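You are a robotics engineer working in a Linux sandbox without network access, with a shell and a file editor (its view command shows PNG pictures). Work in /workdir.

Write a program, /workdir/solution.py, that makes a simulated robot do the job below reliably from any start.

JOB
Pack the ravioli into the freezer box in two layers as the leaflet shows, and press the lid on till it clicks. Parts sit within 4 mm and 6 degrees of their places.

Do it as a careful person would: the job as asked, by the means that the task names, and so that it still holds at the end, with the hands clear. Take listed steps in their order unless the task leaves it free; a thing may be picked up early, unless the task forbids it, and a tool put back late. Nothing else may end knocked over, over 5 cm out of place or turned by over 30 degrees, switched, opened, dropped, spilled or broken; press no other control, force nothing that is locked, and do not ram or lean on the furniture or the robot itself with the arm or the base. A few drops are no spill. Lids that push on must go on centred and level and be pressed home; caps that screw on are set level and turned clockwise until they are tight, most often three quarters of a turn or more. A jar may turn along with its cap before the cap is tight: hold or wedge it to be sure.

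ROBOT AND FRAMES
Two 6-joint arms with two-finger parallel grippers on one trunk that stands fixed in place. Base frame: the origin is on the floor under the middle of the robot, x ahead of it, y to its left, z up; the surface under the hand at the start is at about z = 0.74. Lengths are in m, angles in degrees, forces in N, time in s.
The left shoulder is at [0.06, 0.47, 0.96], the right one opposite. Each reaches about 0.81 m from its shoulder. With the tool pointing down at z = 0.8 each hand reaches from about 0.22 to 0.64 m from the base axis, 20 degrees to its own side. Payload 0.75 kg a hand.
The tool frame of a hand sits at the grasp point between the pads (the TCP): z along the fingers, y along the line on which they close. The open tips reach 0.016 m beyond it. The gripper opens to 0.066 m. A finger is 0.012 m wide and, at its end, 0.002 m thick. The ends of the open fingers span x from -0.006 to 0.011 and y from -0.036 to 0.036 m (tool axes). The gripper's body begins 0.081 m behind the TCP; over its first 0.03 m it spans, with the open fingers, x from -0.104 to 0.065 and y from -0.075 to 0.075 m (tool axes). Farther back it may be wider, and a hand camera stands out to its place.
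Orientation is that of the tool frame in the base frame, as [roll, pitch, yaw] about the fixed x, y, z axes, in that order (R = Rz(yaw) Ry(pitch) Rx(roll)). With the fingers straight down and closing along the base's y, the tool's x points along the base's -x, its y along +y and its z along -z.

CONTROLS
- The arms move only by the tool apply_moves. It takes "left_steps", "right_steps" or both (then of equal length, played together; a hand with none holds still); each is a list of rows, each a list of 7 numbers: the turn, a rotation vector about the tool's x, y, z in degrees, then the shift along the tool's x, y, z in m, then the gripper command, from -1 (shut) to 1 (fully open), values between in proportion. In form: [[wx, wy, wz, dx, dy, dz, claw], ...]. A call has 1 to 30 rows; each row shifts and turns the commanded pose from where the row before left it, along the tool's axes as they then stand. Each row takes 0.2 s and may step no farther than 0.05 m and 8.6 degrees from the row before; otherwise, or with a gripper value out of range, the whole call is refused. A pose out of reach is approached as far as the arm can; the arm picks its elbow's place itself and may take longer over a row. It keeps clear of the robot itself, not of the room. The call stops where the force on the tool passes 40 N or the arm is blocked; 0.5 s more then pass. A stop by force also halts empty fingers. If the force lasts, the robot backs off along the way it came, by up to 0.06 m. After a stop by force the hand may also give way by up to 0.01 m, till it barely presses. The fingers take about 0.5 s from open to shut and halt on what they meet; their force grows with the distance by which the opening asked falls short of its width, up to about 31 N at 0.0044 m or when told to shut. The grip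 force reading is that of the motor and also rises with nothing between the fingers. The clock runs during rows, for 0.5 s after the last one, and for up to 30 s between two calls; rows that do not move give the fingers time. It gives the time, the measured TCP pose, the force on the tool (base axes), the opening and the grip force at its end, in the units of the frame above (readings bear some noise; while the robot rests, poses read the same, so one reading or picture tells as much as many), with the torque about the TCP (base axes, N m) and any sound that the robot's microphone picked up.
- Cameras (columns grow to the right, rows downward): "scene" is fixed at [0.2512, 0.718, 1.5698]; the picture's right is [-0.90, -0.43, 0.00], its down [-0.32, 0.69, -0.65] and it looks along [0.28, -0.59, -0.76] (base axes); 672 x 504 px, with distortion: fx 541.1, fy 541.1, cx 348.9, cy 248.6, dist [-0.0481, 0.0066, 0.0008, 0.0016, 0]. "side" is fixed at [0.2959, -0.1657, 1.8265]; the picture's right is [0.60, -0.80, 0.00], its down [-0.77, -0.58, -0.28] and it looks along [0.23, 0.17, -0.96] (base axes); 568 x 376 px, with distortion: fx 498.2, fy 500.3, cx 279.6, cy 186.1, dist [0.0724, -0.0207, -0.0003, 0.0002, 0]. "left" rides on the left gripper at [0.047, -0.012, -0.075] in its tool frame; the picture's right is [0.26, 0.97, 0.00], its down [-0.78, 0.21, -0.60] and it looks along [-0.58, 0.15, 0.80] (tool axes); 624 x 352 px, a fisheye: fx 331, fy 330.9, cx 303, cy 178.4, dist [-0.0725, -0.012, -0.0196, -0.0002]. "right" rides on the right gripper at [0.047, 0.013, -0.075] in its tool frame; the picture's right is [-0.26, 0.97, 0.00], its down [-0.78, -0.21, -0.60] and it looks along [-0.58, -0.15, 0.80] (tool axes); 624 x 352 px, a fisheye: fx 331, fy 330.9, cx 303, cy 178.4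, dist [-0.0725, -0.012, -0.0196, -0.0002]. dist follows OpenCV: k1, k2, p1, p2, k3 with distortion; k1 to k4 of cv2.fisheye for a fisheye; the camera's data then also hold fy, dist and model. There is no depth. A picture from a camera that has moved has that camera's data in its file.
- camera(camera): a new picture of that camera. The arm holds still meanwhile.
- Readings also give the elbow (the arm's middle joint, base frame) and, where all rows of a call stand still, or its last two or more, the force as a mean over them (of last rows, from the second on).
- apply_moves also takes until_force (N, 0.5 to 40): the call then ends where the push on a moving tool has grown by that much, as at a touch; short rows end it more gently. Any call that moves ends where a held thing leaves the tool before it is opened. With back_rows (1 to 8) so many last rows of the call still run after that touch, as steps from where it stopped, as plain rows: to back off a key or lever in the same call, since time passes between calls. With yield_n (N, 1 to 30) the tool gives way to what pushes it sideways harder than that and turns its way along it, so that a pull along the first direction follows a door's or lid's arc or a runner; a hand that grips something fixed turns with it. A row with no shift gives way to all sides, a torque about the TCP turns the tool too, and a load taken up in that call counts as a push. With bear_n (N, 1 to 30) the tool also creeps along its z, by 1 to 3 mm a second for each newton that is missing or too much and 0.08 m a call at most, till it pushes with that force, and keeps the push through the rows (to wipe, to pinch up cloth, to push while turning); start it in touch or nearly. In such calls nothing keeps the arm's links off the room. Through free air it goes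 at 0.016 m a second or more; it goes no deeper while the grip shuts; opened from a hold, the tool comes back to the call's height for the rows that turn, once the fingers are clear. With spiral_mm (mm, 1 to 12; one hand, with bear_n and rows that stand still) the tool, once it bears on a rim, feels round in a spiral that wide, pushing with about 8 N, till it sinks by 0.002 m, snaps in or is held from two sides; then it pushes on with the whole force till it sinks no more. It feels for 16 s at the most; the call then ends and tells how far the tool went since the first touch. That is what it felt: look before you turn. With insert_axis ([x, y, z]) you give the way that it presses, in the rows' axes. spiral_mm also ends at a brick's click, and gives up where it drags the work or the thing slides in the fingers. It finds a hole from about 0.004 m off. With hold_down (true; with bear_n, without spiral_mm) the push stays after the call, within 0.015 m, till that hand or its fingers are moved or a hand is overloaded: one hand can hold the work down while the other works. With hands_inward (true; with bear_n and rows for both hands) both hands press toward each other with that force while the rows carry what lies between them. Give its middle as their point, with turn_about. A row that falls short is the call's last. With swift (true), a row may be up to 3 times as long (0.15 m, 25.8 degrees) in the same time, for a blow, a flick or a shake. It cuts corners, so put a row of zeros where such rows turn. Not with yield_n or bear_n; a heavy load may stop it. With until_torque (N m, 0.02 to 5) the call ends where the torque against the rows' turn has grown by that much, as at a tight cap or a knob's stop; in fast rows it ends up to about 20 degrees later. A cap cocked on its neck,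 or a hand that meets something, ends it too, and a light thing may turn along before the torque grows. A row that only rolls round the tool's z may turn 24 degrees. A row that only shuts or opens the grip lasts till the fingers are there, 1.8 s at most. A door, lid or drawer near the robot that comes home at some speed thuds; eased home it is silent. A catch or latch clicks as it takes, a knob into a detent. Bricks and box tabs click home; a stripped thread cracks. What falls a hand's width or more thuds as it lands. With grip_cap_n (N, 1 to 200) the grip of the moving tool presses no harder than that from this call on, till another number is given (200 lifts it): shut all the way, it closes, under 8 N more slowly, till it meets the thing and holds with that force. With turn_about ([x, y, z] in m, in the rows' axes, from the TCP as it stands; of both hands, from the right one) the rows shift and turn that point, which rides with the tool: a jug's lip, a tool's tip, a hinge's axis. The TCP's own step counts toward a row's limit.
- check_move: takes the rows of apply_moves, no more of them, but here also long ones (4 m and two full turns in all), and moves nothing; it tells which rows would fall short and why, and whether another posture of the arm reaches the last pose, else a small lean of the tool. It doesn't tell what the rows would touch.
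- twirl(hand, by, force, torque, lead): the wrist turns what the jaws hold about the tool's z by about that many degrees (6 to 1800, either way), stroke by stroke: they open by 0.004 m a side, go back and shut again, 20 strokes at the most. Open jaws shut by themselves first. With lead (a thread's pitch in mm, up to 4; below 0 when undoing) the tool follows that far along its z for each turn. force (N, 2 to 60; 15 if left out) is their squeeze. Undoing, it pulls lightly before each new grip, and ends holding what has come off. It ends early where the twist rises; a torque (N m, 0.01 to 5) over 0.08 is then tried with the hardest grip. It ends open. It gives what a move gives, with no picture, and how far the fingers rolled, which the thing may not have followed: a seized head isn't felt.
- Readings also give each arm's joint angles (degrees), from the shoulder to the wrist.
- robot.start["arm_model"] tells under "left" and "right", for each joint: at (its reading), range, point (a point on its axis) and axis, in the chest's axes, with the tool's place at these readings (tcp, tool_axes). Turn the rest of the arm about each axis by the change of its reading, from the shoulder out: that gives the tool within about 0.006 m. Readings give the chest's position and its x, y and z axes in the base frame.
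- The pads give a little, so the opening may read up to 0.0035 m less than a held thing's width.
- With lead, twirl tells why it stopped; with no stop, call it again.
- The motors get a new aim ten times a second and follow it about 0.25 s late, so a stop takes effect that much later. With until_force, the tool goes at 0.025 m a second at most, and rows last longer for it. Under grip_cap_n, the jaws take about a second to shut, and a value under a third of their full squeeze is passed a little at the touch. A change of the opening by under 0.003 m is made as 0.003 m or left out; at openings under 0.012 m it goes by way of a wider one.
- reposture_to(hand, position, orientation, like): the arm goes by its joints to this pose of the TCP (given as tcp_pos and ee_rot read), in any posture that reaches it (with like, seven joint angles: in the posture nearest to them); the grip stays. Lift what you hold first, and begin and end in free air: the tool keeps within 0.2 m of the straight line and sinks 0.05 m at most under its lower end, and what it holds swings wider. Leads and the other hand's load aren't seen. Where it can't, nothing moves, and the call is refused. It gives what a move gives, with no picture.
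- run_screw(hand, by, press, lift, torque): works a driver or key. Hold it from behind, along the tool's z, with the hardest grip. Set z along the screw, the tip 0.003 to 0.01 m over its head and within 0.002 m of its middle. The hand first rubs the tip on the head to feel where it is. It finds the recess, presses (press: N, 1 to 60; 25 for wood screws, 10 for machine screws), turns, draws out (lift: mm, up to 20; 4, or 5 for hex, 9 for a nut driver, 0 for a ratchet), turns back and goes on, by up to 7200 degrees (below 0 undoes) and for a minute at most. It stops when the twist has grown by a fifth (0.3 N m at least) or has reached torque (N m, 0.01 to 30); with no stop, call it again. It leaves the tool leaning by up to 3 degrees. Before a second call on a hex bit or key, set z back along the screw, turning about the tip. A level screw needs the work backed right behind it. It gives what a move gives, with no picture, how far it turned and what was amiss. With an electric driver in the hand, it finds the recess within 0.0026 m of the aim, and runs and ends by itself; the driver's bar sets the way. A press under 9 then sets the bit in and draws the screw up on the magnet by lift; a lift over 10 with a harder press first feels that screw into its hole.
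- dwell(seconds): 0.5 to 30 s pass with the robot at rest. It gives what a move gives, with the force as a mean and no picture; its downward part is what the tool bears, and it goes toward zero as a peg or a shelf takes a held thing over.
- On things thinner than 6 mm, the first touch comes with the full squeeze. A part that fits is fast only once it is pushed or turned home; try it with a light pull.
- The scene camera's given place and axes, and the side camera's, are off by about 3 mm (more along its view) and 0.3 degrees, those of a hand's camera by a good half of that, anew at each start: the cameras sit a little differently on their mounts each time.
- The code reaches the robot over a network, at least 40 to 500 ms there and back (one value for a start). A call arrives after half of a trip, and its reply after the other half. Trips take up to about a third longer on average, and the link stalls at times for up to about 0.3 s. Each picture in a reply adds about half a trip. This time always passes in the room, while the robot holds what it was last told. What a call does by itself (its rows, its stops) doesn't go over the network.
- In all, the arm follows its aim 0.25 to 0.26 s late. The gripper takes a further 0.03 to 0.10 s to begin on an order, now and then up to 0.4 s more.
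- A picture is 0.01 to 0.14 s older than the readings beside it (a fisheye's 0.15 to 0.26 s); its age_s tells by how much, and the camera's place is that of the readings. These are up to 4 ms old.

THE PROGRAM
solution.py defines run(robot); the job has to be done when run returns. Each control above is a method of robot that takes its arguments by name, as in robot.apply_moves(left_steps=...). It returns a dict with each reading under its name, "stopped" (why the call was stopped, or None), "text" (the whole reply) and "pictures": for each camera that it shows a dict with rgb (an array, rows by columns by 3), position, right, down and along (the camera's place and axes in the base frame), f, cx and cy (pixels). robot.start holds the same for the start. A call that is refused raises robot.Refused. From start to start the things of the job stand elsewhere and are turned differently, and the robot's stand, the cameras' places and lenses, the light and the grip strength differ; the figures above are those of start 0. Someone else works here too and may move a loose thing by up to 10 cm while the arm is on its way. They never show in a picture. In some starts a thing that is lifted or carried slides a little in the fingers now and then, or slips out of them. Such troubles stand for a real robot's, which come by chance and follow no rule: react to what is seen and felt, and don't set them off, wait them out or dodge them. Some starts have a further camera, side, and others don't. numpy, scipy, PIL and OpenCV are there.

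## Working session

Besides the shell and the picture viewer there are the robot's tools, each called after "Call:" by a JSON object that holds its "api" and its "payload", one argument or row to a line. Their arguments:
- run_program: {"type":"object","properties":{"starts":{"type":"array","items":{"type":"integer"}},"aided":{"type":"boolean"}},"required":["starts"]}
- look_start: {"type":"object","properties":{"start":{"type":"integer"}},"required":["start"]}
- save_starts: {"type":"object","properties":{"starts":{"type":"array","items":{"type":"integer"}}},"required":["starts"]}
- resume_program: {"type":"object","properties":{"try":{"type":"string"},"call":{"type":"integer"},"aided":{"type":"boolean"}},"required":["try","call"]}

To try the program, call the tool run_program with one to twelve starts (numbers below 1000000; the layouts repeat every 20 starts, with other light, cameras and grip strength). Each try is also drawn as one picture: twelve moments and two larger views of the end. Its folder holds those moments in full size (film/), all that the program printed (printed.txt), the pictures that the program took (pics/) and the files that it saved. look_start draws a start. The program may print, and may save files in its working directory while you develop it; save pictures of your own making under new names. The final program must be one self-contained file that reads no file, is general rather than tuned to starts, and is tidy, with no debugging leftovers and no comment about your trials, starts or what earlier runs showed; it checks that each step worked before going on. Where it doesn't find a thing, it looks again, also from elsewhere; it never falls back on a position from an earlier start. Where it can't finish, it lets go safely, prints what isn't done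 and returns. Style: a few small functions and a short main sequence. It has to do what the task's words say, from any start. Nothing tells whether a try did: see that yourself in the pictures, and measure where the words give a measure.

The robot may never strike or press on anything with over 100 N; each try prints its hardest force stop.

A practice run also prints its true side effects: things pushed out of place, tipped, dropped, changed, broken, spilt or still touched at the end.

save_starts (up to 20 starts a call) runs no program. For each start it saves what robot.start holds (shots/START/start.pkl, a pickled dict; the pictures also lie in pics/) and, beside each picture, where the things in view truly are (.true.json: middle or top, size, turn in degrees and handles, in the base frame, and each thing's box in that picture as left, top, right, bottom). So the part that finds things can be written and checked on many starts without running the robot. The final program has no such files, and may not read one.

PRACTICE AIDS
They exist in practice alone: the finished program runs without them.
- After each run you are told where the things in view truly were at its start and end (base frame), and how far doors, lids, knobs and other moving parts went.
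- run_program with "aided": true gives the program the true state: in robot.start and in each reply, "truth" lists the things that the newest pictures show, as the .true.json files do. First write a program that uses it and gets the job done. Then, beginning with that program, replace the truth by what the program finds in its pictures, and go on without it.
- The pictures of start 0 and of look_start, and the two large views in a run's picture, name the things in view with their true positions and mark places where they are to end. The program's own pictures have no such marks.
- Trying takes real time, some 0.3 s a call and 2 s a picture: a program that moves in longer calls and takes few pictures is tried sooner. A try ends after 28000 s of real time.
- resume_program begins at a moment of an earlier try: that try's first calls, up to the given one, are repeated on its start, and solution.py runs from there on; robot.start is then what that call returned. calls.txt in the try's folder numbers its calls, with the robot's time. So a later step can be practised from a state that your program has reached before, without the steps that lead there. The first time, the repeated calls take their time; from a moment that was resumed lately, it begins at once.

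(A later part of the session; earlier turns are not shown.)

```bash
cd /workdir && cat src/d_skill.py
```

```text
# ---------------------------------------------------------------- finding, taking and setting down

TOLERANCE = 0.0035  # the most that a part may be seen off its place


class Thing:
    """A thing of the job, with the pose where an arm has seen it last, and how far from there to search."""

    def __init__(self, arm, shape, pose, span=0.15):
        self.arm, self.shape, self.span, self.failed_grasps = arm, shape, span, []
        self.slot = np.s_[12:18] if shape is BOX else np.s_[18:24]
        self.put(pose)

    def floor(self, pose):
        return BOARD_Z if inset(self.arm, pose) > 0 else TABLE_Z

    def may_be_at(self, pose):
        return True

    def put(self, pose, arm=None):
        """Note that the thing is now about here, and which arm is to see to it."""
        self.arm, self.seen = arm or self.arm, False
        self.pose, self.arm.covariance = self.afresh(pose)

    def afresh(self, pose):
        """The resting pose and the filter's covariance if the thing has newly come about here."""
        flat = inset(self.arm, pose) > (0.03 if self.shape.round else 0)
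        covariance = self.arm.covariance.copy()
        covariance[self.slot] = covariance[:, self.slot] = 0
        tilt = 0.15 if flat else 12 if self.shape.round else 2
        covariance[self.slot, self.slot] = doubt((12, 12, 0.6 if flat else 6), (tilt, tilt, 5))
        return frame((*pose[:2, 3], self.floor(pose)), yaw_of(pose)), covariance

    def shaken(self):
        """The filter's covariance if the thing has been bumped."""
        covariance = self.arm.covariance.copy()
        covariance[self.slot, self.slot] += doubt((4, 4, 0), (0, 0, 2))
        return covariance

    def spot(self, view, span, turns):
        """Measure the thing where it was, or else within the span. Tells whether it is seen."""
        arm, tries, unsure = self.arm, [], 0 if self.seen else 0.12
        others = filter(self.may_be_at, candidates(view, self.shape, self.afresh(self.pose)[0], span, turns))
        for guess, covariance, handicap in chain([(self.pose, arm.covariance, unsure), (self.pose, self.shaken(), unsure + 0.06)],
                                                 ((*self.afresh(other), 0.15) for other in islice(others, 8))):
            slopes = np.c_[-arm.slopes(guess[:3, 3]), np.eye(24)[self.slot, 12:]]
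            prior = slopes @ covariance @ slopes.T + (doubt(2.5, 0.8) if arm.blinkered else doubt(0.3, 0.2))
            found = fit(view, self.shape, guess, prior)
            likely = found.change[:3] @ inv(prior[:3, :3]) @ found.change[:3] < 16 and self.may_be_at(found.pose)
            if likely and found.share > 0.28 + 2.2 * handicap and norm((found.pose - self.pose)[:2, 3]) < 1.3 * span[0]:
                gain = covariance @ slopes.T @ inv(prior)
                tries.append((found.share - handicap, guess, gain @ found.change,
                              covariance - gain @ (prior - found.doubt) @ gain.T))
                if tries[-1][0] > 0.72:
                    break
        if tries:
            _, guess, change, arm.covariance = max(tries, key=lambda entry: entry[0])
            self.pose, self.seen, arm.errors = nudged(guess, change[self.slot]), True, arm.errors + change[:12]
        return bool(tries)


class Part(Thing):
    """A thing that has its place in or on the box."""

    def __init__(self, shape, pose, box, place, span=0.13):
        self.box, self.place, self.packed = box, place, False
        self.tolerance = 0.0023 if shape.round else TOLERANCE
        super().__init__(box.arm, shape, pose, span)

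    def inside(self, pose):
        return (abs(apply(inv(self.box.pose), pose[:3, 3])) < BOX.size / 2)[:2].all()

    def floor(self, pose):
        return self.box.pose[2, 3] + self.place[2, 3] if self.inside(pose) else super().floor(pose)

    def may_be_at(self, pose):
        """What lies elsewhere in the box is packed already."""
        return not self.inside(pose) or norm((pose - self.pose)[:2, 3]) < 0.028

    def is_home(self):
        off = inv(self.box.pose @ self.place) @ self.pose
        note("misfit", self.shape.name, show(off))
        askew = not self.shape.round and abs(wrap(yaw_of(off), 180)) > 4
        return norm(off[:2, 3]) < self.tolerance and abs(off[2, 3]) < 0.003 and norm(off[:2, 2]) < 0.06 and not askew


def gap(shape, pose, other):
    """How far the corners of a thing lie apart between two poses."""
    corners = np.zeros((1, 3)) if shape.round else shape.parts[0]
    return norm(apply(pose, corners) - apply(other, corners), axis=1).max()


def find_board(robot):
    for name in ("scene", "side", "left", "right"):
        if name in robot.start["pictures"]:
            view, tilt = View(robot.start["pictures"][name]), 3 if name in ("left", "right") else 0.3
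            guesses = candidates(view, BOARD, frame((0.47, 0, BOARD_Z)), (0.2, 0.3), range(-21, 22, 3), 0.008)
            fits = [fit(view, BOARD, guess, doubt((20, 20, 4), (tilt, tilt, 3))) for guess in islice(guesses, 4)]
            if fits and (best := max(fits, key=lambda found: found.share)).share > 0.5:
                return frame((*best.pose[:2, 3], BOARD_Z), yaw_of(best.pose))
    raise Trouble("the board was not found")


def inset(arm, pose):
    """How far a place lies inside the edge of the board."""
    return (BOARD.size / 2 - abs(apply(inv(arm.board), pose[:3, 3])))[:2].min()


def look(arm):
    """A view from the hand. What the hand holds is measured in it, and then left out."""
    view = arm.view()
    if arm.load:
        camera, view.pose, reach = view.pose, inv(arm.pose) @ view.pose, lever(arm.held[:3, 3])
        firm, slid = (fit(view, arm.load.shape, arm.held, reach @ spread @ reach.T)
                      for spread in (doubt((0.8, 0.3, 0.6), (0.2, 0.5, 0.2)), doubt((4, 0.5, 4), (0.5, 8, 0.5))))
        arm.held, view.pose = (slid if slid.share > max(firm.share + 0.08, 0.35) else firm).pose, camera
        view.hide(arm.load.shape, arm.pose @ arm.held)
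    return view


def look_at(arm, *things):
    """Measure anew things that should still be where they were."""
    view = look(arm)
    for thing in things:
        if not thing.spot(view, 0.55 * thing.shape.size[:2] + 0.01, range(-12, 13, 4)):
            raise Trouble(f"the {thing.shape.name} is not where it was")


def survey(arm, place, swing=0, distance=0.17):
    """Go where the hand's camera overlooks a place: ahead of it, or beside a broad thing that it holds."""
    aside, line = (-25, (-0.13, 0.26, 0.16)) if arm.blinkered else (0, distance * np.array((-0.42, 0, 0.9)))
    sight = hand_at((0, 0, 0), bearing(place[:3, 3] - arm.shoulder) + aside + swing)
    arm.travel(frame(place[:3, 3] - sight[:3, :3] @ line) @ sight)


def find(arm, thing, again=True):
    """Search around where a thing was seen last, from several sides if need be; a thin one across its length."""
    if again:
        thing.put(thing.pose, arm)
    across = wrap(yaw_of(thing.pose) + 90 - bearing(thing.pose[:3, 3] - arm.shoulder), 180)
    first = np.clip(across, -45, 45) if thing.shape in (LONG, SHORT) else 0
    for swing, farther in ((0, 0), (45, 0.03), (-45, 0.03), (20, 0.1), (-20, 0.1)):
        survey(arm, thing.pose, first + swing, 0.11 + 0.4 * thing.span + farther)
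        if thing.spot(look(arm), (thing.span + farther,) * 2, range(-90, 90, 6)):
            thing.span = min(thing.span, 0.15)
            return
    thing.span = 0.3
    raise Trouble(f"the {thing.shape.name} was not found")


def approach(arm, thing, stance):
    """Bring the hand to a stance, given in the thing's frame, till it sees the thing where it expects it."""
    for _ in range(4):
        before = thing.pose
        if arm.strain(upright(before) @ stance) > 1.2:
            raise Trouble(f"the {thing.shape.name} is out of reach")
        arm.travel(upright(before) @ stance)
        look_at(arm, thing)
        if gap(thing.shape, before, thing.pose) < 0.012:
            return
    raise Trouble(f"the {thing.shape.name} could not be located")


def easiest(arm, options):
    """Of (cost, poses, choice) options, the choice that is cheap and whose poses the arm reaches well."""
    def total(option):
        strain = arm.strain(*option[1])
        return option[0] + strain ** 2 + 100 * max(strain - 1, 0)
    return min(options, key=total)[2]


def rib_grasps(height, offsets=(0,), leans=range(-15, 31, 5)):
    """Costs and poses of the hand on an upright rib along the x of a thing."""
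    return [(abs(lean) / 20, frame(yaw=end) @ hand_at((offset, 0, height), 0, lean))
            for offset, end, lean in product(offsets, (0, 180), leans)]


def reaches(arm, thing, grasps):
    return min(arm.strain(upright(thing.pose) @ grasp) for _, grasp in grasps) <= 1


def choose_grasp(arm, thing, grasps, goals=None):
    """A cheap grasp, unlike those that failed, with which the hand also gets the thing to one of the goals."""
    pose = upright(thing.pose)
    return easiest(arm, [(cost + abs(wrap(yaw_of(goal) - yaw_of(pose))) / 180 + sum(norm(grasp - old) < 0.4 for old in thing.failed_grasps),
                          [pose @ grasp, goal @ grasp], grasp) for (cost, grasp), goal in product(grasps, goals or [pose])])


def pick(arm, thing, grasps, goals=None):
    """Close in on a thing, looking twice on the way, and grip it: a raviolo gently, and inside its flange."""
    grasp = choose_grasp(arm, thing, grasps, goals)
    approach(arm, thing, raised(grasp, 0.055))
    if thing.shape.round:
        arm.grip(0.04)
    approach(arm, thing, raised(grasp, 0.018))
    thing.failed_grasps.append(grasp)
    arm.ease(upright(thing.pose) @ grasp, 0.0015, 3)
    arm.grip(0, grip_cap_n=3 if thing.shape.round else 31)
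    if not 0.5 * thing.shape.hold < arm.width < thing.shape.hold + 0.002:
        raise Trouble(f"the {thing.shape.name} was not gripped")
    thing.failed_grasps.clear()
    off = inv(arm.pose) @ thing.pose @ grasp  # the pads square the thing up, all but this much in their plane
    arm.load, arm.held = thing, frame(off[:3, 3] * (1, 0, 1), R=turn(rotvec(off[:3, :3]) * (0, 1, 0))) @ inv(grasp)
    if thing.shape.round:
        arm.held[1, 3] = 0


def lift(arm):
    arm.move(raised(arm.pose, 0.03), speed=0.04)
    look(arm)


def let_go(arm, room=0.02, rise=0.06):
    """Open by this much, draw the fingers up, and open them fully."""
    if arm.load:
        arm.unload()
    arm.grip(arm.width + room)
    arm.move(raised(arm.pose, rise), speed=0.06)
    arm.grip(OPEN)


def set_down(arm, pose, height=None):
    """Carry the held thing to a free place, high up or at this height."""
    goal = pose @ inv(arm.held)
    if height is None:
        arm.travel(raised(goal, 0.02))
    else:
        arm.move(raised(arm.pose, height), raised(goal, height), speed=0.07)
    arm.move(goal, speed=0.04)
    let_go(arm)
```

```bash
cd /workdir && cat src/e_job.py src/f_main.py dev.py mk.sh
```

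```text
# ---------------------------------------------------------------- the steps of the job

FLOOR, SHELF_REST, SHELF_FLOOR, LID_REST, RIM = 0.004, 0.026, 0.029, 0.047, 0.054  # heights in the box
LEAN = -17  # leaning back like this, the fingers fit into a cell
LEANS = range(0, 46, 5)  # leaning forward, they reach farther


def park_lid(arm, lid):
    """Lay the lid on the table beside the board, which frees the wood in front of the right arm."""
    rests = [arm.board @ frame((-0.03, -0.545, TABLE_Z - BOARD_Z), yaw) for yaw in (0, 180)]
    if not arm.load:
        find(arm, lid)
        pick(arm, lid, rib_grasps(0.014), rests)
    set_down(arm, easiest(arm, [(0, [rest @ inv(arm.held)], rest) for rest in rests]))


def bring_box(arm, box):
    """Carry the box by a wall to where the right hand reaches all of its cells."""
    goals = [arm.board @ frame((0.072, -0.295, 0), yaw) for yaw in (90, 270)]
    grasps = [(0.3 * cost + abs(grasp[0, 3]) / 0.06, frame(yaw=wall) @ frame((0, half, 0)) @ grasp)
              for wall, half, most in ((0, 0.065, 0.06), (180, 0.065, 0.06), (90, 0.095, 0.035), (270, 0.095, 0.035))
              for cost, grasp in rib_grasps(0.034, np.linspace(-most, most, 5), range(-15, 26, 5))]
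    if not arm.load:
        find(arm, box)
        pick(arm, box, grasps, goals)
    goal = easiest(arm, [(abs(wrap(yaw_of(goal) - yaw_of(box.pose))) / 180, [goal @ inv(arm.held)], goal) for goal in goals])
    set_down(arm, goal, 0.04)
    find(arm, box)
    if norm((goal - box.pose)[:2, 3]) > 0.025:
        raise Trouble("the box did not arrive")


def take(arm, part, grasps):
    """Have a part in hand so that the hand also reaches its place. Gives that place, either way round."""
    box, places = part.box, [part.place @ frame(yaw=yaw) for yaw in (0, 180)]
    if not arm.load:
        pick(arm, part, grasps, [box.pose @ place for place in places])
        lift(arm)
    if arm.blinkered:
        find(arm, box, again=False)
    hands = [box.pose @ place @ inv(arm.held) for place in places]
    return easiest(arm, [(abs(arm.twist(hand) - arm.twist(arm.pose)) / 360, [hand], place) for hand, place in zip(hands, places)])


def lower(arm, *goals, **options):
    """Go slowly down through the poses, and feel that nothing holds the part up."""
    arm.move(*goals, speed=0.02, **options)
    if (arm.pose - goals[-1])[2, 3] > 0.004:
        raise Trouble(f"the {arm.load.shape.name} does not go down")


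def release(arm, part, room, rise):
    """Leave a part in its place, and see that it sits right. Each miss makes the check a little milder."""
    let_go(arm, room, rise)
    part.seen = True
    look_at(arm, part.box, part)
    if not part.is_home():
        part.tolerance = min(part.tolerance + 0.0003, TOLERANCE)
        raise Trouble(f"the {part.shape.name} is off its place")


def draw_closer(arm, divider):
    """Take a short divider by its near end and slide it along its stand."""
    pick(arm, divider, rib_grasps(0.013, (-0.05,), range(20, 41, 5)))
    end = np.sign(apply(inv(divider.pose), arm.pose[:3, 3])[0])
    arm.move(frame(0.044 * end * divider.pose[:3, 0]) @ arm.pose, speed=0.02)
    let_go(arm)
    look_at(arm, divider)


def fit_divider(arm, divider):
    """Lower a divider slantwise into the box, turn it in line with its guides, and slide it down them."""
    box, grasps = divider.box, rib_grasps(0.012)
    if divider.shape is SHORT:  # the fingers must fit between the long divider and the wall
        grasps = [grasp for lean in range(0, 31, 5) for grasp in rib_grasps(0.012, [lean / 5000 - 0.02], [lean])]
    if not arm.load:
        find(arm, divider)
        if divider.is_home():
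            return
        if not reaches(arm, divider, grasps):
            draw_closer(arm, divider)
    slot, slants = take(arm, divider, grasps), [frame(yaw=side * (18 if divider.shape is LONG else 24)) for side in (1, -1)]

    def aim(height, change=np.eye(4)):
        return raised(slot @ change, height) @ inv(arm.held)

    slant = easiest(arm, [(0, [box.pose @ aim(0.06, slant)], slant) for slant in slants])
    approach(arm, box, frame(-0.06 * np.cross(aim(0)[:3, 1], UP)) @ aim(0.07))
    approach(arm, box, aim(0.06, slant))
    arm.ease(box.pose @ aim(0.055, slant), 0.002)
    arm.move(box.pose @ aim(0.034, slant), box.pose @ aim(0.032), speed=0.04)
    look_at(arm, box)
    arm.ease(box.pose @ aim(0.026))
    lower(arm, box.pose @ aim(0), until_force=12)
    release(arm, divider, 0.012, 0.07)


def dome_grasps(raviolo, leans, cost=lambda hand: 0):
    """Costs and poses of the hand on a raviolo's dome, with the tips' lower corners clear of its flange."""
    hands = [hand_at(raviolo.pose[:3, 3] + UP * max(0.0075, 0.0038 + lean / 8000), heading, lean)
             for heading, lean in product(range(0, 360, 10), leans)]
    return [(cost(hand), inv(upright(raviolo.pose)) @ hand) for hand in hands]


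def resting(arm, place, heading, lean):
    """The pose of the hand that has the lowest edge of the held raviolo at the height of a place."""
    hand = hand_at((0, 0, 0), heading, lean)
    return frame(place - (hand @ arm.held)[:3, 3] + UP * 0.023 * norm((hand @ arm.held)[:2, 2])) @ hand


def stock(arm):
    """The middle of the left half of the board, where the ravioli lie."""
    return arm.board @ frame((0.03, 0.31, 0))


def stand_by(arm):
    survey(arm, stock(arm), 0, 0.23)


def ferry(arm, raviolo, relay):
    """Bring a raviolo from the left half of the board to the place that both hands reach."""
    def awkward(hand):  # at the board's edge, both fingers should be equally far from it
        depths = np.clip([inset(arm, hand @ frame((0, side, 0))) for side in (-0.035, 0.035)], -0.02, 0.02)
        return abs(depths[0] - depths[1]) / 0.01 + abs(hand[2, 0] + 0.3) / 0.3 + abs(arm.twist(hand)) / 90

    if not arm.load:
        find(arm, raviolo)
        grasps = dome_grasps(raviolo, LEANS, lambda hand: abs(hand[2, 0] + 0.45) + abs(arm.twist(hand)) / 20)
        approach(arm, raviolo, raised(choose_grasp(arm, raviolo, grasps), 0.07) @ frame((0.02, 0, 0)))
        pick(arm, raviolo, dome_grasps(raviolo, LEANS, awkward))
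        lift(arm)
    hands = [resting(arm, relay + UP * 0.002, bearing(relay - arm.shoulder) + swing, lean)
             for swing, lean in product((-15, 0, 15), range(0, 46, 3))]
    goal = easiest(arm, [(6 * norm((hand @ arm.held)[:2, 2]), [hand], hand) for hand in hands])
    arm.travel(raised(goal, 0.02))
    arm.move(goal, speed=0.04)
    let_go(arm, 0.02, 0.04)
    stand_by(arm)


def cell_heading(arm, box, cell):
    """The heading, in the box's frame, at which a hand that leans back is clear of a cell's walls."""
    corner = abs(cell[0]) > 0.031
    inward, swings = bearing(-np.sign(cell) * (corner, 1, 0)), range(-9, 10, 3) if corner else range(-30, 31, 5)
    return easiest(arm, [(abs(swing) / 18, [box.pose @ hand_at(cell, inward + swing, LEAN)], inward + swing) for swing in swings])


def cell_grasp(arm, raviolo):
    """A grasp on a raviolo that lies in a cell: high, and drawn towards the cell's middle, to clear its walls."""
    box = raviolo.box
    x, y, z = apply(inv(box.pose), raviolo.pose[:3, 3])
    cell = np.array((0.062 * round(x / 0.062), 0.032 * np.sign(y), z))
    hand = hand_at(raviolo.pose[:3, 3] + UP * 0.011, cell_heading(arm, box, cell) + yaw_of(box.pose), LEAN)
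    aside = np.clip(apply(inv(hand) @ box.pose, cell)[1] / 2, -0.003, 0.003)
    return inv(upright(raviolo.pose)) @ hand @ frame((0, aside, 0))


def lay_raviolo(arm, raviolo):
    """Put a raviolo into its cell. It is let go just above the floor, so that the fingers don't drag its flange."""
    box, cell = raviolo.box, raviolo.place[:3, 3]
    heading = cell_heading(arm, box, cell)

    def aim(height):
        return resting(arm, cell + UP * height, heading, LEAN)

    if not arm.load:
        grasps = dome_grasps(raviolo, [LEAN], lambda hand: abs(wrap(heading_of(hand) - heading - yaw_of(box.pose))) / 360)
        pick(arm, raviolo, [(0, cell_grasp(arm, raviolo))] if raviolo.inside(raviolo.pose) else grasps)
        lift(arm)
    approach(arm, box, aim(0.062 - cell[2]))
    arm.move(box.pose @ aim(0.024), speed=0.04)
    arm.ease(box.pose @ aim(0.0037))
    note("at", show(frame(-cell) @ inv(box.pose) @ arm.pose @ arm.held))
    release(arm, raviolo, 0.007, 0.065)


def pack_raviolo(left, right, raviolo):
    """Fetch a raviolo with the left hand, unless the right one has it within reach, and lay it."""
    spots = apply(left.board, [(-0.125, 0, 0), (-0.08, -0.078, 0), (-0.08, 0.078, 0)])  # where the dividers stood
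    relay = min(spots, key=lambda spot: max(norm(spot - arm.shoulder) for arm in (left, right)))

    def beyond():
        return not reaches(right, raviolo, dome_grasps(raviolo, [LEAN]))

    if not (left.load or right.load or beyond()):
        find(right, raviolo)
        if raviolo.is_home():
            return
    if left.load or not right.load and beyond():
        survey(right, raviolo.box.pose)
        ferry(left, raviolo, relay)
        raviolo.put(raviolo.pose, right)
    lay_raviolo(right, raviolo)


def nestle(arm, place, side, depth):
    """Dip a corner of the held part past the box's rim, inside (side 1) or outside (-1), draw it against the walls
    and level it. Gives the part's place as the walls have shown it, with the hand's pull on them eased."""
    corner = np.sign(apply(inv(place), arm.shoulder)) * (1, 1, 0)
    pivot, rim = corner * arm.load.shape.size / 2, RIM - arm.load.place[2, 3]

    def aim(height, pull, tilt):
        tilted = frame(pivot + side * pull * corner, R=turn(tilt * np.cross(UP, corner) * np.radians((7, 5, 0))))
        return raised(place @ tilted @ frame(-pivot), rim + height) @ inv(arm.held)

    arm.travel(aim(0.02, -0.004, 1))
    look(arm)
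    arm.ease(aim(0.005, -0.004, 1), 0.002, 3)
    lower(arm, aim(-depth, -0.004, 1), until_force=12)
    lower(arm, aim(-depth, 0.005, 1), aim(-depth, 0.005, 0))
    return frame((*(arm.pose @ arm.held)[:2, 3], place[2, 3]), R=place[:3, :3]) @ frame(-0.0015 * side * corner)


def fit_shelf(arm, shelf):
    """Lower the shelf onto the dividers. White on white, it is checked by how deep it goes."""
    if shelf.packed:
        return
    if not arm.load:
        find(arm, shelf)
    place = take(arm, shelf, rib_grasps(0.011))
    goal = nestle(arm, shelf.box.pose @ place, 1, 0.009) @ inv(arm.held)
    lower(arm, raised(goal, 0.008), until_force=12)
    arm.ease(raised(goal, 0.005), tries=2)
    lower(arm, goal, until_force=12)
    shelf.packed = True
    let_go(arm, 0.012, 0.09)
    look_at(arm, shelf.box)


def close_lid(arm, lid):
    """Set the lid on the box and press it till it clicks."""
    if "snap" in arm.heard:
        return
    if not arm.load:
        find(arm, lid)
    place = take(arm, lid, rib_grasps(0.014, leans=(-5, 0, 5)))
    goal = nestle(arm, lid.box.pose @ place, -1, 0.0055) @ inv(arm.held)
    arm.move(raised(goal, -0.002), speed=0.02, until_force=6)
    for force in (19, 23, 28):
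        if "snap" not in arm.heard:
            press(arm, force)
    press(arm, 2)
    if "snap" not in arm.heard:
        raise Trouble("the lid did not click")
    let_go(arm, 0.02, 0.1)


def press(arm, force):
    arm.send(np.zeros((15, 6)), bear_n=force, insert_axis=[float(v) for v in -UP @ arm.pose[:3, :3]])


# ---------------------------------------------------------------- the job

def plan(left, right):
    """The box, and the steps in their order, each as (what it is, function, arguments)."""
    def on_board(x, y):
        return right.board @ frame((x, y, 0), 90)

    def layer(height, length, width, middle, corners):
        ravioli = [Part(RAVIOLI[corners if x else middle], stock(left), box, frame((x, y, height)), 0.3)
                   for x, y in product((0, length, -length), (-width, width))]
        return [(raviolo.shape.name, pack_raviolo, left, right, raviolo) for raviolo in ravioli]

    box = Thing(right, BOX, on_board(0.04, 0))
    lid = Part(LID, on_board(0.06, -0.26), box, frame(UP * LID_REST))
    shelf = Part(SHELF, on_board(-0.07, -0.26), box, frame(UP * SHELF_REST))
    dividers = [Part(LONG, on_board(-0.125, 0), box, frame(UP * FLOOR), 0.025),
                *(Part(SHORT, on_board(-0.08, side * 0.078), box, frame((side * 0.031, 0, FLOOR), 90), 0.025) for side in (-1, 1))]
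    return box, [("room for the box", park_lid, right, lid), ("box", bring_box, right, box),
                 *((divider.shape.name, fit_divider, right, divider) for divider in dividers),
                 *layer(FLOOR, 0.062, 0.032, "orange", "orange"),
                 ("shelf", fit_shelf, right, shelf),
                 *layer(SHELF_FLOOR, 0.0613, 0.0312, "pink", "green"),
                 ("lid", close_lid, right, lid)]


def rise(arm):
    """Get a hand up and clear, and open it if it is empty."""
    height = max(CLEAR_Z - arm.pose[2, 3], 0.002)
    if arm.load:
        arm.move(raised(arm.pose, height), speed=0.05)
    elif arm.claw < 1 or height > 0.02:
        let_go(arm, 0.005, height)


def regroup(left, right, box):
    """After a trouble: get the hands out of each other's way, and see where the box is."""
    rise(left)
    rise(right)
    if not left.load:
        stand_by(left)
    if right.load is not box:
        find(right, box)


def attempt(arms, box, step, *arguments):
    """Do a step, starting it again after each trouble. Tells whether it got done."""
    for again in range(8):
        try:
            if again:
                regroup(*arms, box)
            step(*arguments)
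            return True
        except Trouble as trouble:
            print(trouble)
    return False


def give_up(arm):
    """Put back what a hand holds, and get the hand clear."""
    with suppress(Trouble):
        if arm.load:
            set_down(arm, arm.load.pose)
    with suppress(Trouble):
        let_go(arm, 0.005)


def run(robot):
    board = find_board(robot)
    arms = left, right = Arm(robot, "left", board), Arm(robot, "right", board)
    stand_by(left)
    box, steps = plan(left, right)
    for index, (name, *step) in enumerate(steps):
        if wanted(name) and not attempt(arms, box, *step):
            for arm in arms:
                give_up(arm)
            print("Not done:", ", ".join(name for name, *_ in steps[index:]))
            return
        mark(name)
        inbox()
    print("The box is packed and its lid has clicked.")




# ======================= dev wrapper
import pickle as _pk, time as _time, traceback as _tb, builtins as _bi
np.set_printoptions(suppress=True,linewidth=200)
class _Dev:
    n=0; truth=None; log=[]; k=0; pic_call=0; clock=0; out=[]; arm=None
def show(T): return "None" if T is None else f"{(T[:3,3]*1000).round(1)} t{np.degrees(np.cross(UP,T[:3,2]))[:2].round(1)} y{yaw_of(T):.1f}"
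def showh(T): return f"{(T[:3,3]*1000).round(1)} hd {heading_of(T):.1f} lean {np.degrees(np.arcsin(-T[2,0])):.1f} roll {np.degrees(np.arcsin(T[2,1])):.1f}"
def note(*a): _Dev.out.append(' '.join(str(x) for x in a))
def say(*a): note(*a); _bi.print(f'[{_Dev.n}]',*a)
print=say
def mark(s): note(f'== {s} call {_Dev.n} clock {_Dev.clock}')
_fit=fit
def fit(view,shape,guess,prior):
    F=_fit(view,shape,guess,prior); T,sc=F[:2]
    _Dev.log.append(dict(call=_Dev.pic_call,cam={k:v for k,v in view.picture.items() if k!='rgb'},pose=view.pose.copy(),shape=shape.name,guess=guess,prior=prior,T=T,sc=sc,truth=_Dev.truth,hidden=getattr(view,'hidden',[])[:],hv=getattr(view,'hv',None)))
    if view.pose[2,3]<0.3: note(f"   hand#{_Dev.pic_call} {shape.name} sc {sc:.2f} d{((T-guess)[:3,3]*1000).round(1)} r{np.degrees(rotvec(T[:3,:3]@guess[:3,:3].T)).round(1)}")
    return F
_hide=View.hide
def _hd(s,shape,pose): s.hidden=getattr(s,'hidden',[])+[(shape.name,pose)]; return _hide(s,shape,pose)
View.hide=_hd
_hv=hand_view
def hand_view(p,m,w):
    v=_hv(p,m,w); v.hv=(m,w); return v
_spot=Thing.spot
def _sp(s,view,*a,**k):
    n=len(_Dev.log); ok=_spot(s,view,*a,**k); E=_Dev.log[n:]; tr=''; T=s.pose
    C=[t for t in _Dev.truth or [] if s.shape.name in t['name']]
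    if C:
        t=min(C,key=lambda t:norm(np.array(t['centre'][:2])-T[:2,3])); tr=f"TRUE {(np.array(t['centre'])*1000).round().astype(int)} y{t['yaw']:.0f} t{t['tilt']}"
    b=min(E,key=lambda e:norm(e['T'][:2,3]-T[:2,3])); 
    for e in E: e['chosen']=e is b
    note(f"   spot#{_Dev.pic_call} {s.shape.name} {'' if ok else 'NOT SEEN'} {show(T)} {[round(float(e['sc']),2) for e in E]} inn{((b['T']-E[0]['guess'])[:3,3]*1000).round(1)} {tr}"+(f" E{np.degrees(s.arm.errors[:6]).round(1)}" if s.shape.broad else ''))
    return ok
Thing.spot=_sp
class _Proxy:
    def __init__(s,r): s._r=r; s.start=r.start; s.Refused=r.Refused; _Dev.truth=r.start.get('truth')
    def __getattr__(s,name):
        f=getattr(s._r,name)
        def call(*a,**k):
            r=f(*a,**k); _Dev.n+=1; _Dev.clock=r.get('clock',_Dev.clock)
            if name=='camera': _Dev.pic_call=_Dev.n; _Dev.truth=r.get('truth'); cv2.imwrite(f'p{_Dev.n:04d}.png',list(r['pictures'].values())[0]['rgb'][:,:,::-1])
            if r.get('stopped'): (note if 'as much as was asked' in r['stopped'] else say)(f"   !! call {_Dev.n} stopped: {r['stopped'][:130]}")
            for key in r:
                if 'sound' in key or 'heard' in key: say(f"   !! call {_Dev.n} {key}: {r[key]}")
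            if any(w in r.get('text','').lower() for w in('sound','microphone','heard','click','thud')): note(f"   !! call {_Dev.n} text:",[l for l in r['text'].split('\n') if any(w in l.lower() for w in('sound','microphone','heard','click','thud'))])
            return r
        return call
_grip=Arm.grip
def _gr(s,w,**k):
    r=_grip(s,w,**k); note(f"   grip#{_Dev.n} {s.side} {w:.4f} {k} -> w {s.width} F {s.reply[s.side+'_gripper_force']} at {showh(s.pose)}"); return r
Arm.grip=_gr
_move=Arm.move
def _mv(s,*g,**k):
    r=_move(s,*g,**k); note(f"      mv#{_Dev.n} {s.side[0]} to {showh(g[-1])} off {((s.pose-g[-1])[:3,3]*1000).round(1)} r{np.degrees(rotvec(s.pose[:3,:3]@g[-1][:3,:3].T)).round(1)} F{s.reply[s.side+'_force']} st {s.strain(g[-1]):.2f}"); return r
Arm.move=_mv
def tell(*names):
    for t in _Dev.truth or []:
        if any(n in t['name'] for n in names): note('   TRUE',t['name'],t['centre'],t['yaw'],'tilt',t['tilt'])
_run=run
def run(robot):
    try:
        P=_Proxy(robot); _run(P)
        if _Dev.truth: P.camera(camera='right'); note('== FINAL'); inbox()
    except Trouble as t: say('GAVE UP',t)
    except Exception: say(_tb.format_exc()[-500:])
    finally: _pk.dump(_Dev.log,open('log.pkl','wb')); say('END clock',_Dev.clock); open('dev.txt','w').write('\n'.join(_Dev.out)+'\n')
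def inbox():
    T=_Dev.truth or []; B=[t for t in T if t['name']=='freezer box']
    if not B: return
    b=frame(np.array(B[0]['centre'])-UP*0.027,B[0]['yaw'])
    for t in T:
        p=apply(inv(b),t['centre'])
        if (abs(p[:2])<(0.1,0.07)).all() and t is not B[0]: note('   INBOX',t['name'],(p*1000).round(1),'tilt',t['tilt'])
    _Dev.log.append(dict(call=_Dev.pic_call,shape='final',truth=T,sc=0))
#!/bin/sh
cd /workdir; cat src/a_geo.py src/b_vis.py src/c_arm.py src/d_skill.py src/e_job.py src/f_main.py "$@" dev.py > solution.py; python3 -m py_compile solution.py
```

```bash
cd /workdir && cat x2.py; echo ------; cat t36.py; echo ------; cat t41.py; echo -----; cat off.py; echo ----; cat fin.py; cat seg.sh; ls runs
```

```text
import pickle
P0=PLAY.copy(); P1=np.radians([0.2,1.6,0.7,0.3,0.35,0.25])
class X(Arm):
    upd=0; play=P0
    def move(self,*goals,speed=0.13,gain=1.0,only=False,reps=1,**options):
        rows,start,joints=[],self.pose,self.joints; PLAY=self.play
        aim=self.forward(joints+self.slack*PLAY/2)[0]
        for goal in goals:
            for pose in self.path(start,goal,speed):
                change=gain*(self.solve(pose@inv(self.fingers),joints+self.errors[:6])-self.errors[:6]-joints)
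                if only:
                    J=self.slopes(start[:3,3])[:3,:3]; change=gain*np.r_[np.linalg.solve(J,(goal-start)[:3,3]),0,0,0]
                joints,self.slack=joints+change,np.clip(self.slack+22*change/PLAY,-1,1)
                step=inv(aim)@(aim:=self.forward(joints+self.slack*PLAY/2)[0])
                rows+=[np.r_[np.degrees(rotvec(step[:3,:3])),step[:3,3]]/reps]*reps
                if only: break
            start=goal
        self.send(rows,**options)
        if self.upd: self.slack=np.clip(self.slack-2*(self.joints-joints)/PLAY,-1,1)
V={'now':(0,P0,0.7,False,1),'upd':(1,P0,0.7,False,1),'updP1':(1,P1,0.7,False,1),'updP1g1':(1,P1,1.0,False,1),'updslow':(1,P0,0.7,False,4),'only':(1,P1,0.8,True,1),'onlyslow':(1,P0,0.8,True,4)}
def run(robot):
    arm=X(robot,'right',np.eye(4)); out=[]; rng=np.random.default_rng(int(robot.start['right_tcp_pos'][0]*1e4))
    for k in range(10):
        hd=rng.choice([0,-45,45,135,-135,170]); tip=np.array((rng.uniform(0.46,0.62),rng.uniform(-0.45,-0.22),0.86))
        G=hand_at(tip,hd,-17)
        if arm.strain(G)>0.9: G=hand_at(tip,135,-17)
        for name,(arm.upd,arm.play,gain,only,reps) in V.items():
            arm.move(raised(G,0.06)@frame(rng.normal(0,0.01,3))); arm.move(raised(G,0.02),speed=0.04); arm.move(G,speed=0.04); E=[]
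            def err(): p=arm.pose; return np.r_[(p-G)[:3,3]*1000,np.degrees(rotvec(p[:3,:3]@G[:3,:3].T))]
            for t in range(5):
                E.append(err())
                if norm(E[-1][:3]*(1,1,0.6))<0.8: break
                arm.move(G,gain=gain,only=only and norm(E[-1][3:])<1.0,reps=reps)
            else: E.append(err())
            arm.send(np.zeros((2,6))); out.append((name,np.array(E),err()))
    pickle.dump(out,open('ease.pkl','wb'))
------
from ov import *
import re
# relay error: true raviolo place at the right hand's first look, in the frame of the true long divider
for d in sorted(glob.glob('runs/01[789]*')):
    txt=open(d+'/dev.txt').read().split('\n')
    D=None; out=[]
    for i,l in enumerate(txt):
        m=re.search(r'spot#\d+ long divider .*TRUE \[ *(-?\d+) +(-?\d+)',l)
        if m and D is None: D=np.array([int(m[1]),int(m[2])])
        if 'grip#' in l and 'left 0.05' in l:
            for k in txt[i:i+12]:
                m=re.search(r'spot#\d+ \w+ raviolo .*TRUE \[ *(-?\d+) +(-?\d+) +(\d+)',k)
                if m: out.append(np.array([int(m[1])-D[0],int(m[2])-D[1],int(m[3])])); break
    if not out: continue
    P=np.array(out); spots=np.array([(0,0),(45,-78),(45,78)]); k=np.argmin(norm(spots-np.median(P[:,:2],0),axis=1)); E=P[:,:2]-spots[k]
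    print(d[-12:],D,k,'med',np.median(E,0),'x',E[:,0].min(),E[:,0].max(),'y',E[:,1].min(),E[:,1].max(),'z',sorted(set(P[:,2].tolist())))
------
"""shift of the ravioli relative to the box over the shelf step and the lid step (base axes, mm)"""
from ov import *
def state(T):
    B=[t for t in T if t['name']=='freezer box']
    if not B: return None
    c=np.array(B[0]['centre']); ins=[t for t in T if norm((np.array(t['centre'])-c)[:2])<0.085]
    fr=[t for t in ins if t['name']=='freezer box' or 'divider' in t['name']]
    return c,B[0]['yaw'],[np.array(t['centre']) for t in ins if 'raviol' in t['name']],fr
for d in sorted(glob.glob('runs/01[789]*')):
    txt=open(d+'/dev.txt').read().split('\n'); M=[(l.split(' call ')[0][3:],int(l.split('call ')[1].split()[0])) for l in txt if l.startswith('== ') and ' call ' in l]
    L=load(d[5:]); TR={e['call']:e['truth'] for e in L if e['truth']}; calls=sorted(TR); out=d[-3:]
    for name in ('shelf','lid'):
        k=[i for i,m in enumerate(M) if m[0]==name]
        if not k: continue
        a=state(TR[max(c for c in calls if c<=M[k[0]-1][1])]); b=state(TR[calls[-1]] if name=='lid' else TR[max(c for c in calls if c<=M[k[0]][1])])
        if not a or not b: continue
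        mv=b[0]-a[0]; S=[]
        for p in a[2]:
            q=[x for x in b[2] if norm(x-mv-p)<0.01]
            if q: S.append((q[0]-mv-p)[:2]*1000)
        if S: out+=f' | {name} box {(mv[:2]*1000).round()} dyaw {wrap(b[1]-a[1]):.0f} n{len(S)} rav {np.mean(S,0).round(1)}'
    print(out)
-----
import pickle,types,glob,time,sys
INFO=[]
def DEBUG(view,shape,points,agree,seen): INFO.append((view,shape,points,agree,seen,view.project(points)))
exec(''.join(open(f'/workdir/src/{f}.py').read() for f in ('a_geo','b_vis','c_arm')))
from mont import mont
from tr import truth
def start(s): return pickle.load(open(f'/workdir/shots/{s}/start.pkl','rb'))
def draw(view,infos,s=1):
    im=cv2.resize(view.picture['rgb'][:,:,::-1],None,fx=s,fy=s,interpolation=cv2.INTER_CUBIC)
    for _,_,P,A,S,uv in infos:
        for p,g,v in zip(uv,A,S):
            cv2.circle(im,tuple(np.round(((p+0.5)*s-0.5)*4).astype(int).clip(-99999,99999).tolist()),4,(0,255,0) if g else (0,0,255) if v else (255,0,255),-1,cv2.LINE_AA,2)
    return im[::-1,::-1].copy() if view.picture['model']=='fisheye' else im
def show(T): return f"{(T[:3,3]*1000).round(1)} tilt {np.degrees(np.cross(UP,T[:3,2]))[:2].round(1)} yaw {yaw_of(T):.1f}"
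----
"""fin.py RUNPREFIX: last known true offsets (mm) of the ravioli from their cells; box frame from box+dividers"""
from ov import *
def boxframe(T):
    B=[t for t in T or [] if t['name']=='freezer box']
    if not B: return None
    c=np.array(B[0]['centre']); P=[t for t in T if 'divider' in t['name'] and norm(np.array(t['centre'])[:2]-c[:2])<0.04 and t['centre'][2]<0.77]
    yaw=np.mean([wrap(t['yaw']-90+90*('short' in t['name']),180)+90 for t in P+B])
    return frame(c*(1,1,0),yaw)
def offs(T):
    b=boxframe(T); out={}
    if b is None: return out
    for t in T:
        p=apply(inv(b),t['centre'])*1000
        if 'raviol' in t['name'] and abs(p[0])<95 and abs(p[1])<65 and p[2]<800:
            up=p[2]>778; i=int(np.clip(round(p[0]/62),-1,1)); c=np.array([i*(61.3 if up else 62),np.sign(p[1])*(31.2 if up else 32)])
            out[(int(up),i,int(np.sign(p[1])))]=p[:2]-c
    return out
if __name__=='__main__':
  for d in sorted(glob.glob(f'runs/{sys.argv[1]}*')):
    L=load(d[5:]); last={}
    for e in L: last.update(offs(e['truth']))
    print(d[-3:],' '.join(f'{norm(last[k]):.1f}' for k in sorted(last)),'MAX',round(max([norm(v) for v in last.values()] or [0]),1))
#!/bin/bash
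# seg.sh RUN lo hi
f=$(ls -d /workdir/runs/*$1 | tail -1)/dev.txt
awk -v lo=$2 -v hi=$3 '{ if (match($0,/#[0-9]+/)) c=substr($0,RSTART+1,RLENGTH-1)+0; if (c>=lo && c<=hi) print }' $f | sed -E 's/\[(0\.[0-9]+|1\.0), [^]]*\] inn/[\1..] inn/; s/ E\[.*//; s/^ +//; s/ roll -?0\.[01] / /; s/ t\[ ?-?0\.[01]? +-?0\.[01]? ?\]//; s/ +/ /g' | grep -v "^hand#\|^INBOX" | cut -c1-${4:-150}
002_start0
003_start0
004_start0
004_start12
005_start0
005_start3
006_start3
007_start0
007_start6
008_start0
008_start6
009_start0
009_start5
010_start25
010_start29
010_start47
011_start0
011_start5
012_start0
012_start5
013_start0
013_start10
013_start5
014_start0
014_start10
014_start5
015_start1
015_start2
015_start4
016_start11
016_start13
016_start14
016_start15
016_start16
016_start17
016_start18
016_start3
016_start4
016_start7
016_start8
016_start9
017_start100
017_start101
017_start102
017_start103
017_start104
017_start105
017_start106
017_start107
017_start108
017_start109
017_start110
017_start118
018_start120
018_start121
018_start122
018_start123
018_start124
018_start125
018_start126
018_start127
018_start128
018_start129
018_start130
018_start131
019_start123
019_start125
019_start132
019_start133
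019_start134
019_start135
019_start136
019_start137
019_start138
019_start139
019_start140
019_start150
020_start125
020_start134
020_start136
020_start138
021_start125
021_start134
021_start136
021_start138
```

```bash
cd /workdir && python3 t41.py 2>&1 | tail -40; python3 fin.py 019 | tail -30
```

```text
100
101
102
103
104
105
106
107
108
109
110
118
120 | shelf box [-3. -3.] dyaw 0 n6 rav [0.2 0.2] | lid box [8. 3.] dyaw 0 n11 rav [-1.  -0.4]
121 | shelf box [-2. -3.] dyaw 0 n6 rav [ 0.7 -0.2] | lid box [8. 4.] dyaw 0 n11 rav [0.2 0. ]
122 | shelf box [-1. -3.] dyaw 0 n6 rav [-0.2  0.7] | lid box [8. 4.] dyaw 0 n11 rav [-0.7 -0.3]
123
124 | shelf box [-1. -2.] dyaw 0 n6 rav [0.  0.5]
125
126 | shelf box [-2. -1.] dyaw 0 n6 rav [0.5 0. ] | lid box [6. 6.] dyaw 0 n11 rav [-1.5 -0.1]
127 | shelf box [-3. -4.] dyaw 0 n6 rav [ 0.2 -0.2] | lid box [7. 4.] dyaw 0 n11 rav [0.7 0.2]
128 | shelf box [-3. -3.] dyaw 0 n6 rav [0.7 0. ] | lid box [8. 4.] dyaw 0 n11 rav [-0.4 -0.5]
129
130 | shelf box [-3. -3.] dyaw 1 n6 rav [ 0.2 -0.2] | lid box [10.  5.] dyaw 0 n11 rav [-1.1  0. ]
131 | shelf box [-2. -4.] dyaw 0 n6 rav [0.2 0. ] | lid box [7. 5.] dyaw 0 n11 rav [-0.8 -0.7]
123 | shelf box [-2. -3.] dyaw 0 n6 rav [-0.2 -0.3] | lid box [8. 3.] dyaw 0 n11 rav [-0.3 -0.3]
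125 | shelf box [-3. -4.] dyaw 0 n6 rav [-0.3  0. ] | lid box [6. 4.] dyaw 0 n11 rav [-0.5 -1.2]
132
133
134 | shelf box [-3. -5.] dyaw 0 n6 rav [ 0.5 -0.2] | lid box [7. 3.] dyaw 0 n11 rav [-0.4 -0.7]
135 | shelf box [-4. -2.] dyaw 0 n6 rav [0.5 0. ] | lid box [9. 3.] dyaw 0 n11 rav [-0.3  0.1]
136 | shelf box [-3. -3.] dyaw 0 n6 rav [0.5 0.3] | lid box [6. 5.] dyaw 1 n11 rav [-1.2 -1. ]
137 | shelf box [-2. -5.] dyaw 0 n6 rav [0.7 0.8] | lid box [9. 5.] dyaw -1 n11 rav [-0.6 -0.6]
138 | shelf box [-1.  0.] dyaw 0 n6 rav [-0.8 -0.3] | lid box [10.  6.] dyaw 0 n11 rav [0.  0.3]
139
140 | shelf box [-2. -3.] dyaw 0 n6 rav [ 0.2 -0.3] | lid box [20.  9.] dyaw 1 n11 rav [-0.   0.9]
150
123 1.1 1.2 1.3 2.0 1.7 2.5 1.5 1.7 1.2 2.5 1.2 MAX 2.5
125 1.7 1.8 1.8 1.8 1.0 0.6 1.2 2.1 1.7 1.0 1.0 MAX 2.1
132  MAX 0
133 0.5 2.1 1.6 2.5 1.4 4.4 MAX 4.4
134 1.9 2.5 1.7 0.7 0.3 2.4 2.2 1.8 1.3 0.7 1.3 MAX 2.5
135 1.0 1.4 0.3 2.1 0.5 1.3 1.5 1.0 1.1 0.4 1.0 MAX 2.1
136 2.8 2.2 1.4 1.0 1.0 2.0 2.3 1.9 2.4 1.3 3.9 MAX 3.9
137 1.0 1.0 0.0 1.0 2.2 1.4 1.5 0.7 0.2 1.6 1.8 MAX 2.2
138 2.2 1.2 2.0 0.9 0.2 4.2 0.7 3.1 0.8 4.3 1.7 MAX 4.3
139  MAX 0
140 0.4 0.5 2.1 1.9 1.8 1.8 1.0 1.8 1.7 0.5 0.2 MAX 2.1
150 1.0 2.0 0.0 2.2 1.0 MAX 2.2
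```

```bash
cd /workdir && cat t35.py; cat lay.py; cat ov.py; cat tr.py
```

```text
from off import *
exec(''.join(open(f'/workdir/src/{f}.py').read() for f in ('d_skill','e_job','f_main')))
import json
for s in range(20):
    class R: start=start(s)
    board=find_board(R)
    left,right=Arm(R,'left',board),Arm(R,'right',board)
    box,steps=plan(left,right)
    box.pose=board@frame((0.072,-0.295,0),90)
    out=f'{s:2d} D{(board[:2,3]*1000).round()} y{yaw_of(board):.0f}'
    for name,f,*a in steps[2:5]:
        d=a[1]; grasps=rib_grasps(0.012)
        if d.shape is SHORT: grasps=[g for lean in range(0,31,5) for g in rib_grasps(0.012,[lean/5000-0.02],[lean])]
        ok=reaches(right,d,grasps)
        places=[box.pose@d.place@frame(yaw=y) for y in (0,180)]
        g=choose_grasp(right,d,grasps,places)
        st=right.strain(upright(d.pose)@g); sg=min(right.strain(p@g) for p in places)
        out+=f" | {int(ok)} x{g[0,3]*1000:.0f} hd{heading_of(g):.0f} ln{np.degrees(np.arcsin(-g[2,0])):.0f} s{st:.2f}/{sg:.2f}"
        if not ok:
            g2=choose_grasp(right,d,rib_grasps(0.013,(-0.05,),range(20,41,5)))
            out+=f" draw ln{np.degrees(np.arcsin(-g2[2,0])):.0f} s{right.strain(upright(d.pose)@g2):.2f}"
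            end=np.sign(apply(inv(d.pose),(upright(d.pose)@g2)[:3,3])[0])
            d.pose=frame(0.044*end*d.pose[:3,0])@d.pose
            g=choose_grasp(right,d,grasps,places)
            out+=f" then ln{np.degrees(np.arcsin(-g[2,0])):.0f} s{right.strain(upright(d.pose)@g):.2f}/{min(right.strain(p@g) for p in places):.2f}"
    print(out)
"""lay.py PREFIX: per lay: 'at' and misfit in hand axes (forward, left), true offset"""
from fin import *
import re
rows=[]
for d in sorted(glob.glob(f'runs/{sys.argv[1]}*')):
    L=open(d+'/dev.txt').read().split('\n'); P={e['call']:e['truth'] for e in load(d[5:])}
    for i,l in enumerate(L):
        if not l.startswith('at ['): continue
        at=np.array(re.search(r'\[(.*?)\]',l)[1].split(),float); tilt=np.array(re.search(r't\[(.*?)\]',l[3:])[1].split(),float)
        mv=[x for x in L[i-4:i] if 'mv#' in x][-1]; hd=float(re.search(r'hd (\S+)',mv)[1]); st=float(mv.split()[-1]); goal=np.array(re.search(r'to \[(.*?)\]',mv)[1].split(),float)
        S=L[i:i+9]; mis=[x for x in S if x.startswith('misfit')]; bx=[x for x in S if 'spot#' in x and ' box ' in x]
        if not mis or not bx: continue
        m=np.array(re.search(r'\[(.*?)\]',mis[0])[1].split(),float); yaw=float(re.search(r'\] y(\S+)',bx[0])[1]); call=int(re.search(r'#(\d+)',bx[0])[1])
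        B=np.array(re.search(r'box +\[(.*?)\]',bx[0])[1].split(),float); binn=np.array(re.search(r'inn\[(.*?)\]',bx[0])[1].split(),float)
        R=turn(UP*np.radians(yaw-hd)); Rw=turn(UP*np.radians(-hd)); yb=wrap(yaw-90,180)+90
        c=turn(UP*np.radians(-yb))@(goal-B); up=int(goal[2]>780); key=(up,int(np.clip(round(c[0]/62),-1,1)),int(np.sign(c[1])))
        tr=offs(P.get(call)).get(key); tr=(turn(UP*np.radians(yb-hd))@np.r_[tr,0])[:2] if tr is not None else np.full(2,np.nan)
        rows.append((key,d[-3:],call,round(wrap(hd-yb)),st,(R@at),(R@m)[:2],tr,(Rw@binn)[:2]))
if __name__=='__main__':
    for r in sorted(rows,key=lambda r:r[:2]):
        if norm(r[6])>float(sys.argv[2]) or norm(r[7])>float(sys.argv[2])+0.5: print(*r[:5],'at',r[5].round(1),'mis',r[6].round(1),'true',r[7].round(1),'box',r[8].round(1))
    for key in sorted({r[0] for r in rows}):
        A=[r for r in rows if r[0]==key]; f=lambda k:(np.nanmean([r[k] for r in A],0).round(1),np.nanstd([r[k] for r in A],0).round(1))
        print(key,len(A),'hd',round(np.mean([r[3]%360 for r in A])),'at',*f(5),'mis',*f(6),'true',*f(7),'box',*f(8))
"""ov.py RUN call call ...: overlay of the logged fits"""
from off import *
SH={s.name:s for s in list(globals().values())+list(RAVIOLI.values()) if isinstance(s,Shape)}
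def rundir(r): return sorted(glob.glob(f'/workdir/runs/{r}*'))[-1]
def load(run):
    return pickle.load(open(rundir(run)+'/log.pkl','rb'))
def picfile(run,call):
    return f'{rundir(run)}/pics/000_scene.png' if call==0 else f'{rundir(run)}/p{call:04d}.png'
def view_of(run,e):
    pic=dict(e['cam'],rgb=cv2.imread(picfile(run,e['call']))[:,:,::-1].copy())
    v=hand_view(pic,*e['hv']) if e.get('hv') else View(pic); v.pose=e['pose']
    for n,p in e.get('hidden',[]): v.hide(SH[n],p)
    return v
def info(v,shape,T):
    P,ac,st,seen=edges(v,shape,T,3); return (v,shape,P,st[:,4:9].max(1)>0.3,seen,v.project(P))
if __name__=='__main__':
    run=sys.argv[1]; L=load(run); ims=[]; calls=[a for a in sys.argv[2:] if not a.startswith('x')]; sc=float(([a[1:] for a in sys.argv[2:] if a.startswith('x')] or [1])[0])
    allc=sorted(int(f[-8:-4]) for f in glob.glob(rundir(run)+'/p[0-9]*.png')); sel=[]
    for c in calls: lo,hi=(c.split('-')*2)[:2] if '-' in c else (c,c); sel+=[x for x in sorted(set(allc)) if int(lo)<=x<=int(hi)]
    for c in sel:
        E=[e for e in L if e['call']==c and 'cam' in e]
        if not E: im=cv2.imread(picfile(run,c)); im=im[::-1,::-1].copy() if im.shape[0]==352 else im; im=cv2.resize(im,None,fx=max(sc,1),fy=max(sc,1))
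        else:
            best={}
            for e in E:
                key=e['shape']
                if key not in best or (e.get('chosen',0),e['sc'])>(best[key].get('chosen',0),best[key]['sc']): best[key]=e
            im=draw(view_of(run,E[-1]),[info(view_of(run,e),SH[e['shape']],e['T']) for e in best.values()],max(sc,1))
        cv2.putText(im,str(c),(4,18),0,0.6,(0,255,255),2); ims.append(im)
    mont(ims,'/workdir/v/a.png',min(len(ims),max(1,int(3.05/sc))),min(sc,1))
import json,glob
def truth(s):
    out=[]
    for f in glob.glob(f'/workdir/shots/{s}/pics/*.true.json'):
        for t in json.load(open(f))['things']:
            if not any(o['name']==t['name'] and o['centre']==t['centre'] for o in out): out.append(t)
    return out
if __name__=='__main__':
    import numpy as np
    for s in range(20):
        T=truth(s)
        print(s,' | '.join(f"{t['name'][:7]} {t['centre'][0]:.3f} {t['centre'][1]:.3f} {t['yaw']:.0f}" for t in T if 'raviolo' not in t['name']))
        R=[t for t in T if 'raviolo' in t['name']]
        P=np.array([t['centre'][:2] for t in R])
        D=np.linalg.norm(P[:,None]-P[None],axis=2)+np.eye(len(P))
        print('    ',len(R),'x',P[:,0].min(),P[:,0].max(),'y',P[:,1].min(),P[:,1].max(),'mind',D.min().round(3),'tilts',[t['tilt'] for t in R if t['tilt']], 'z',sorted(set(t['centre'][2] for t in R)), [t['foot_top_z'] for t in T if t['name']=='freezer box'])
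```

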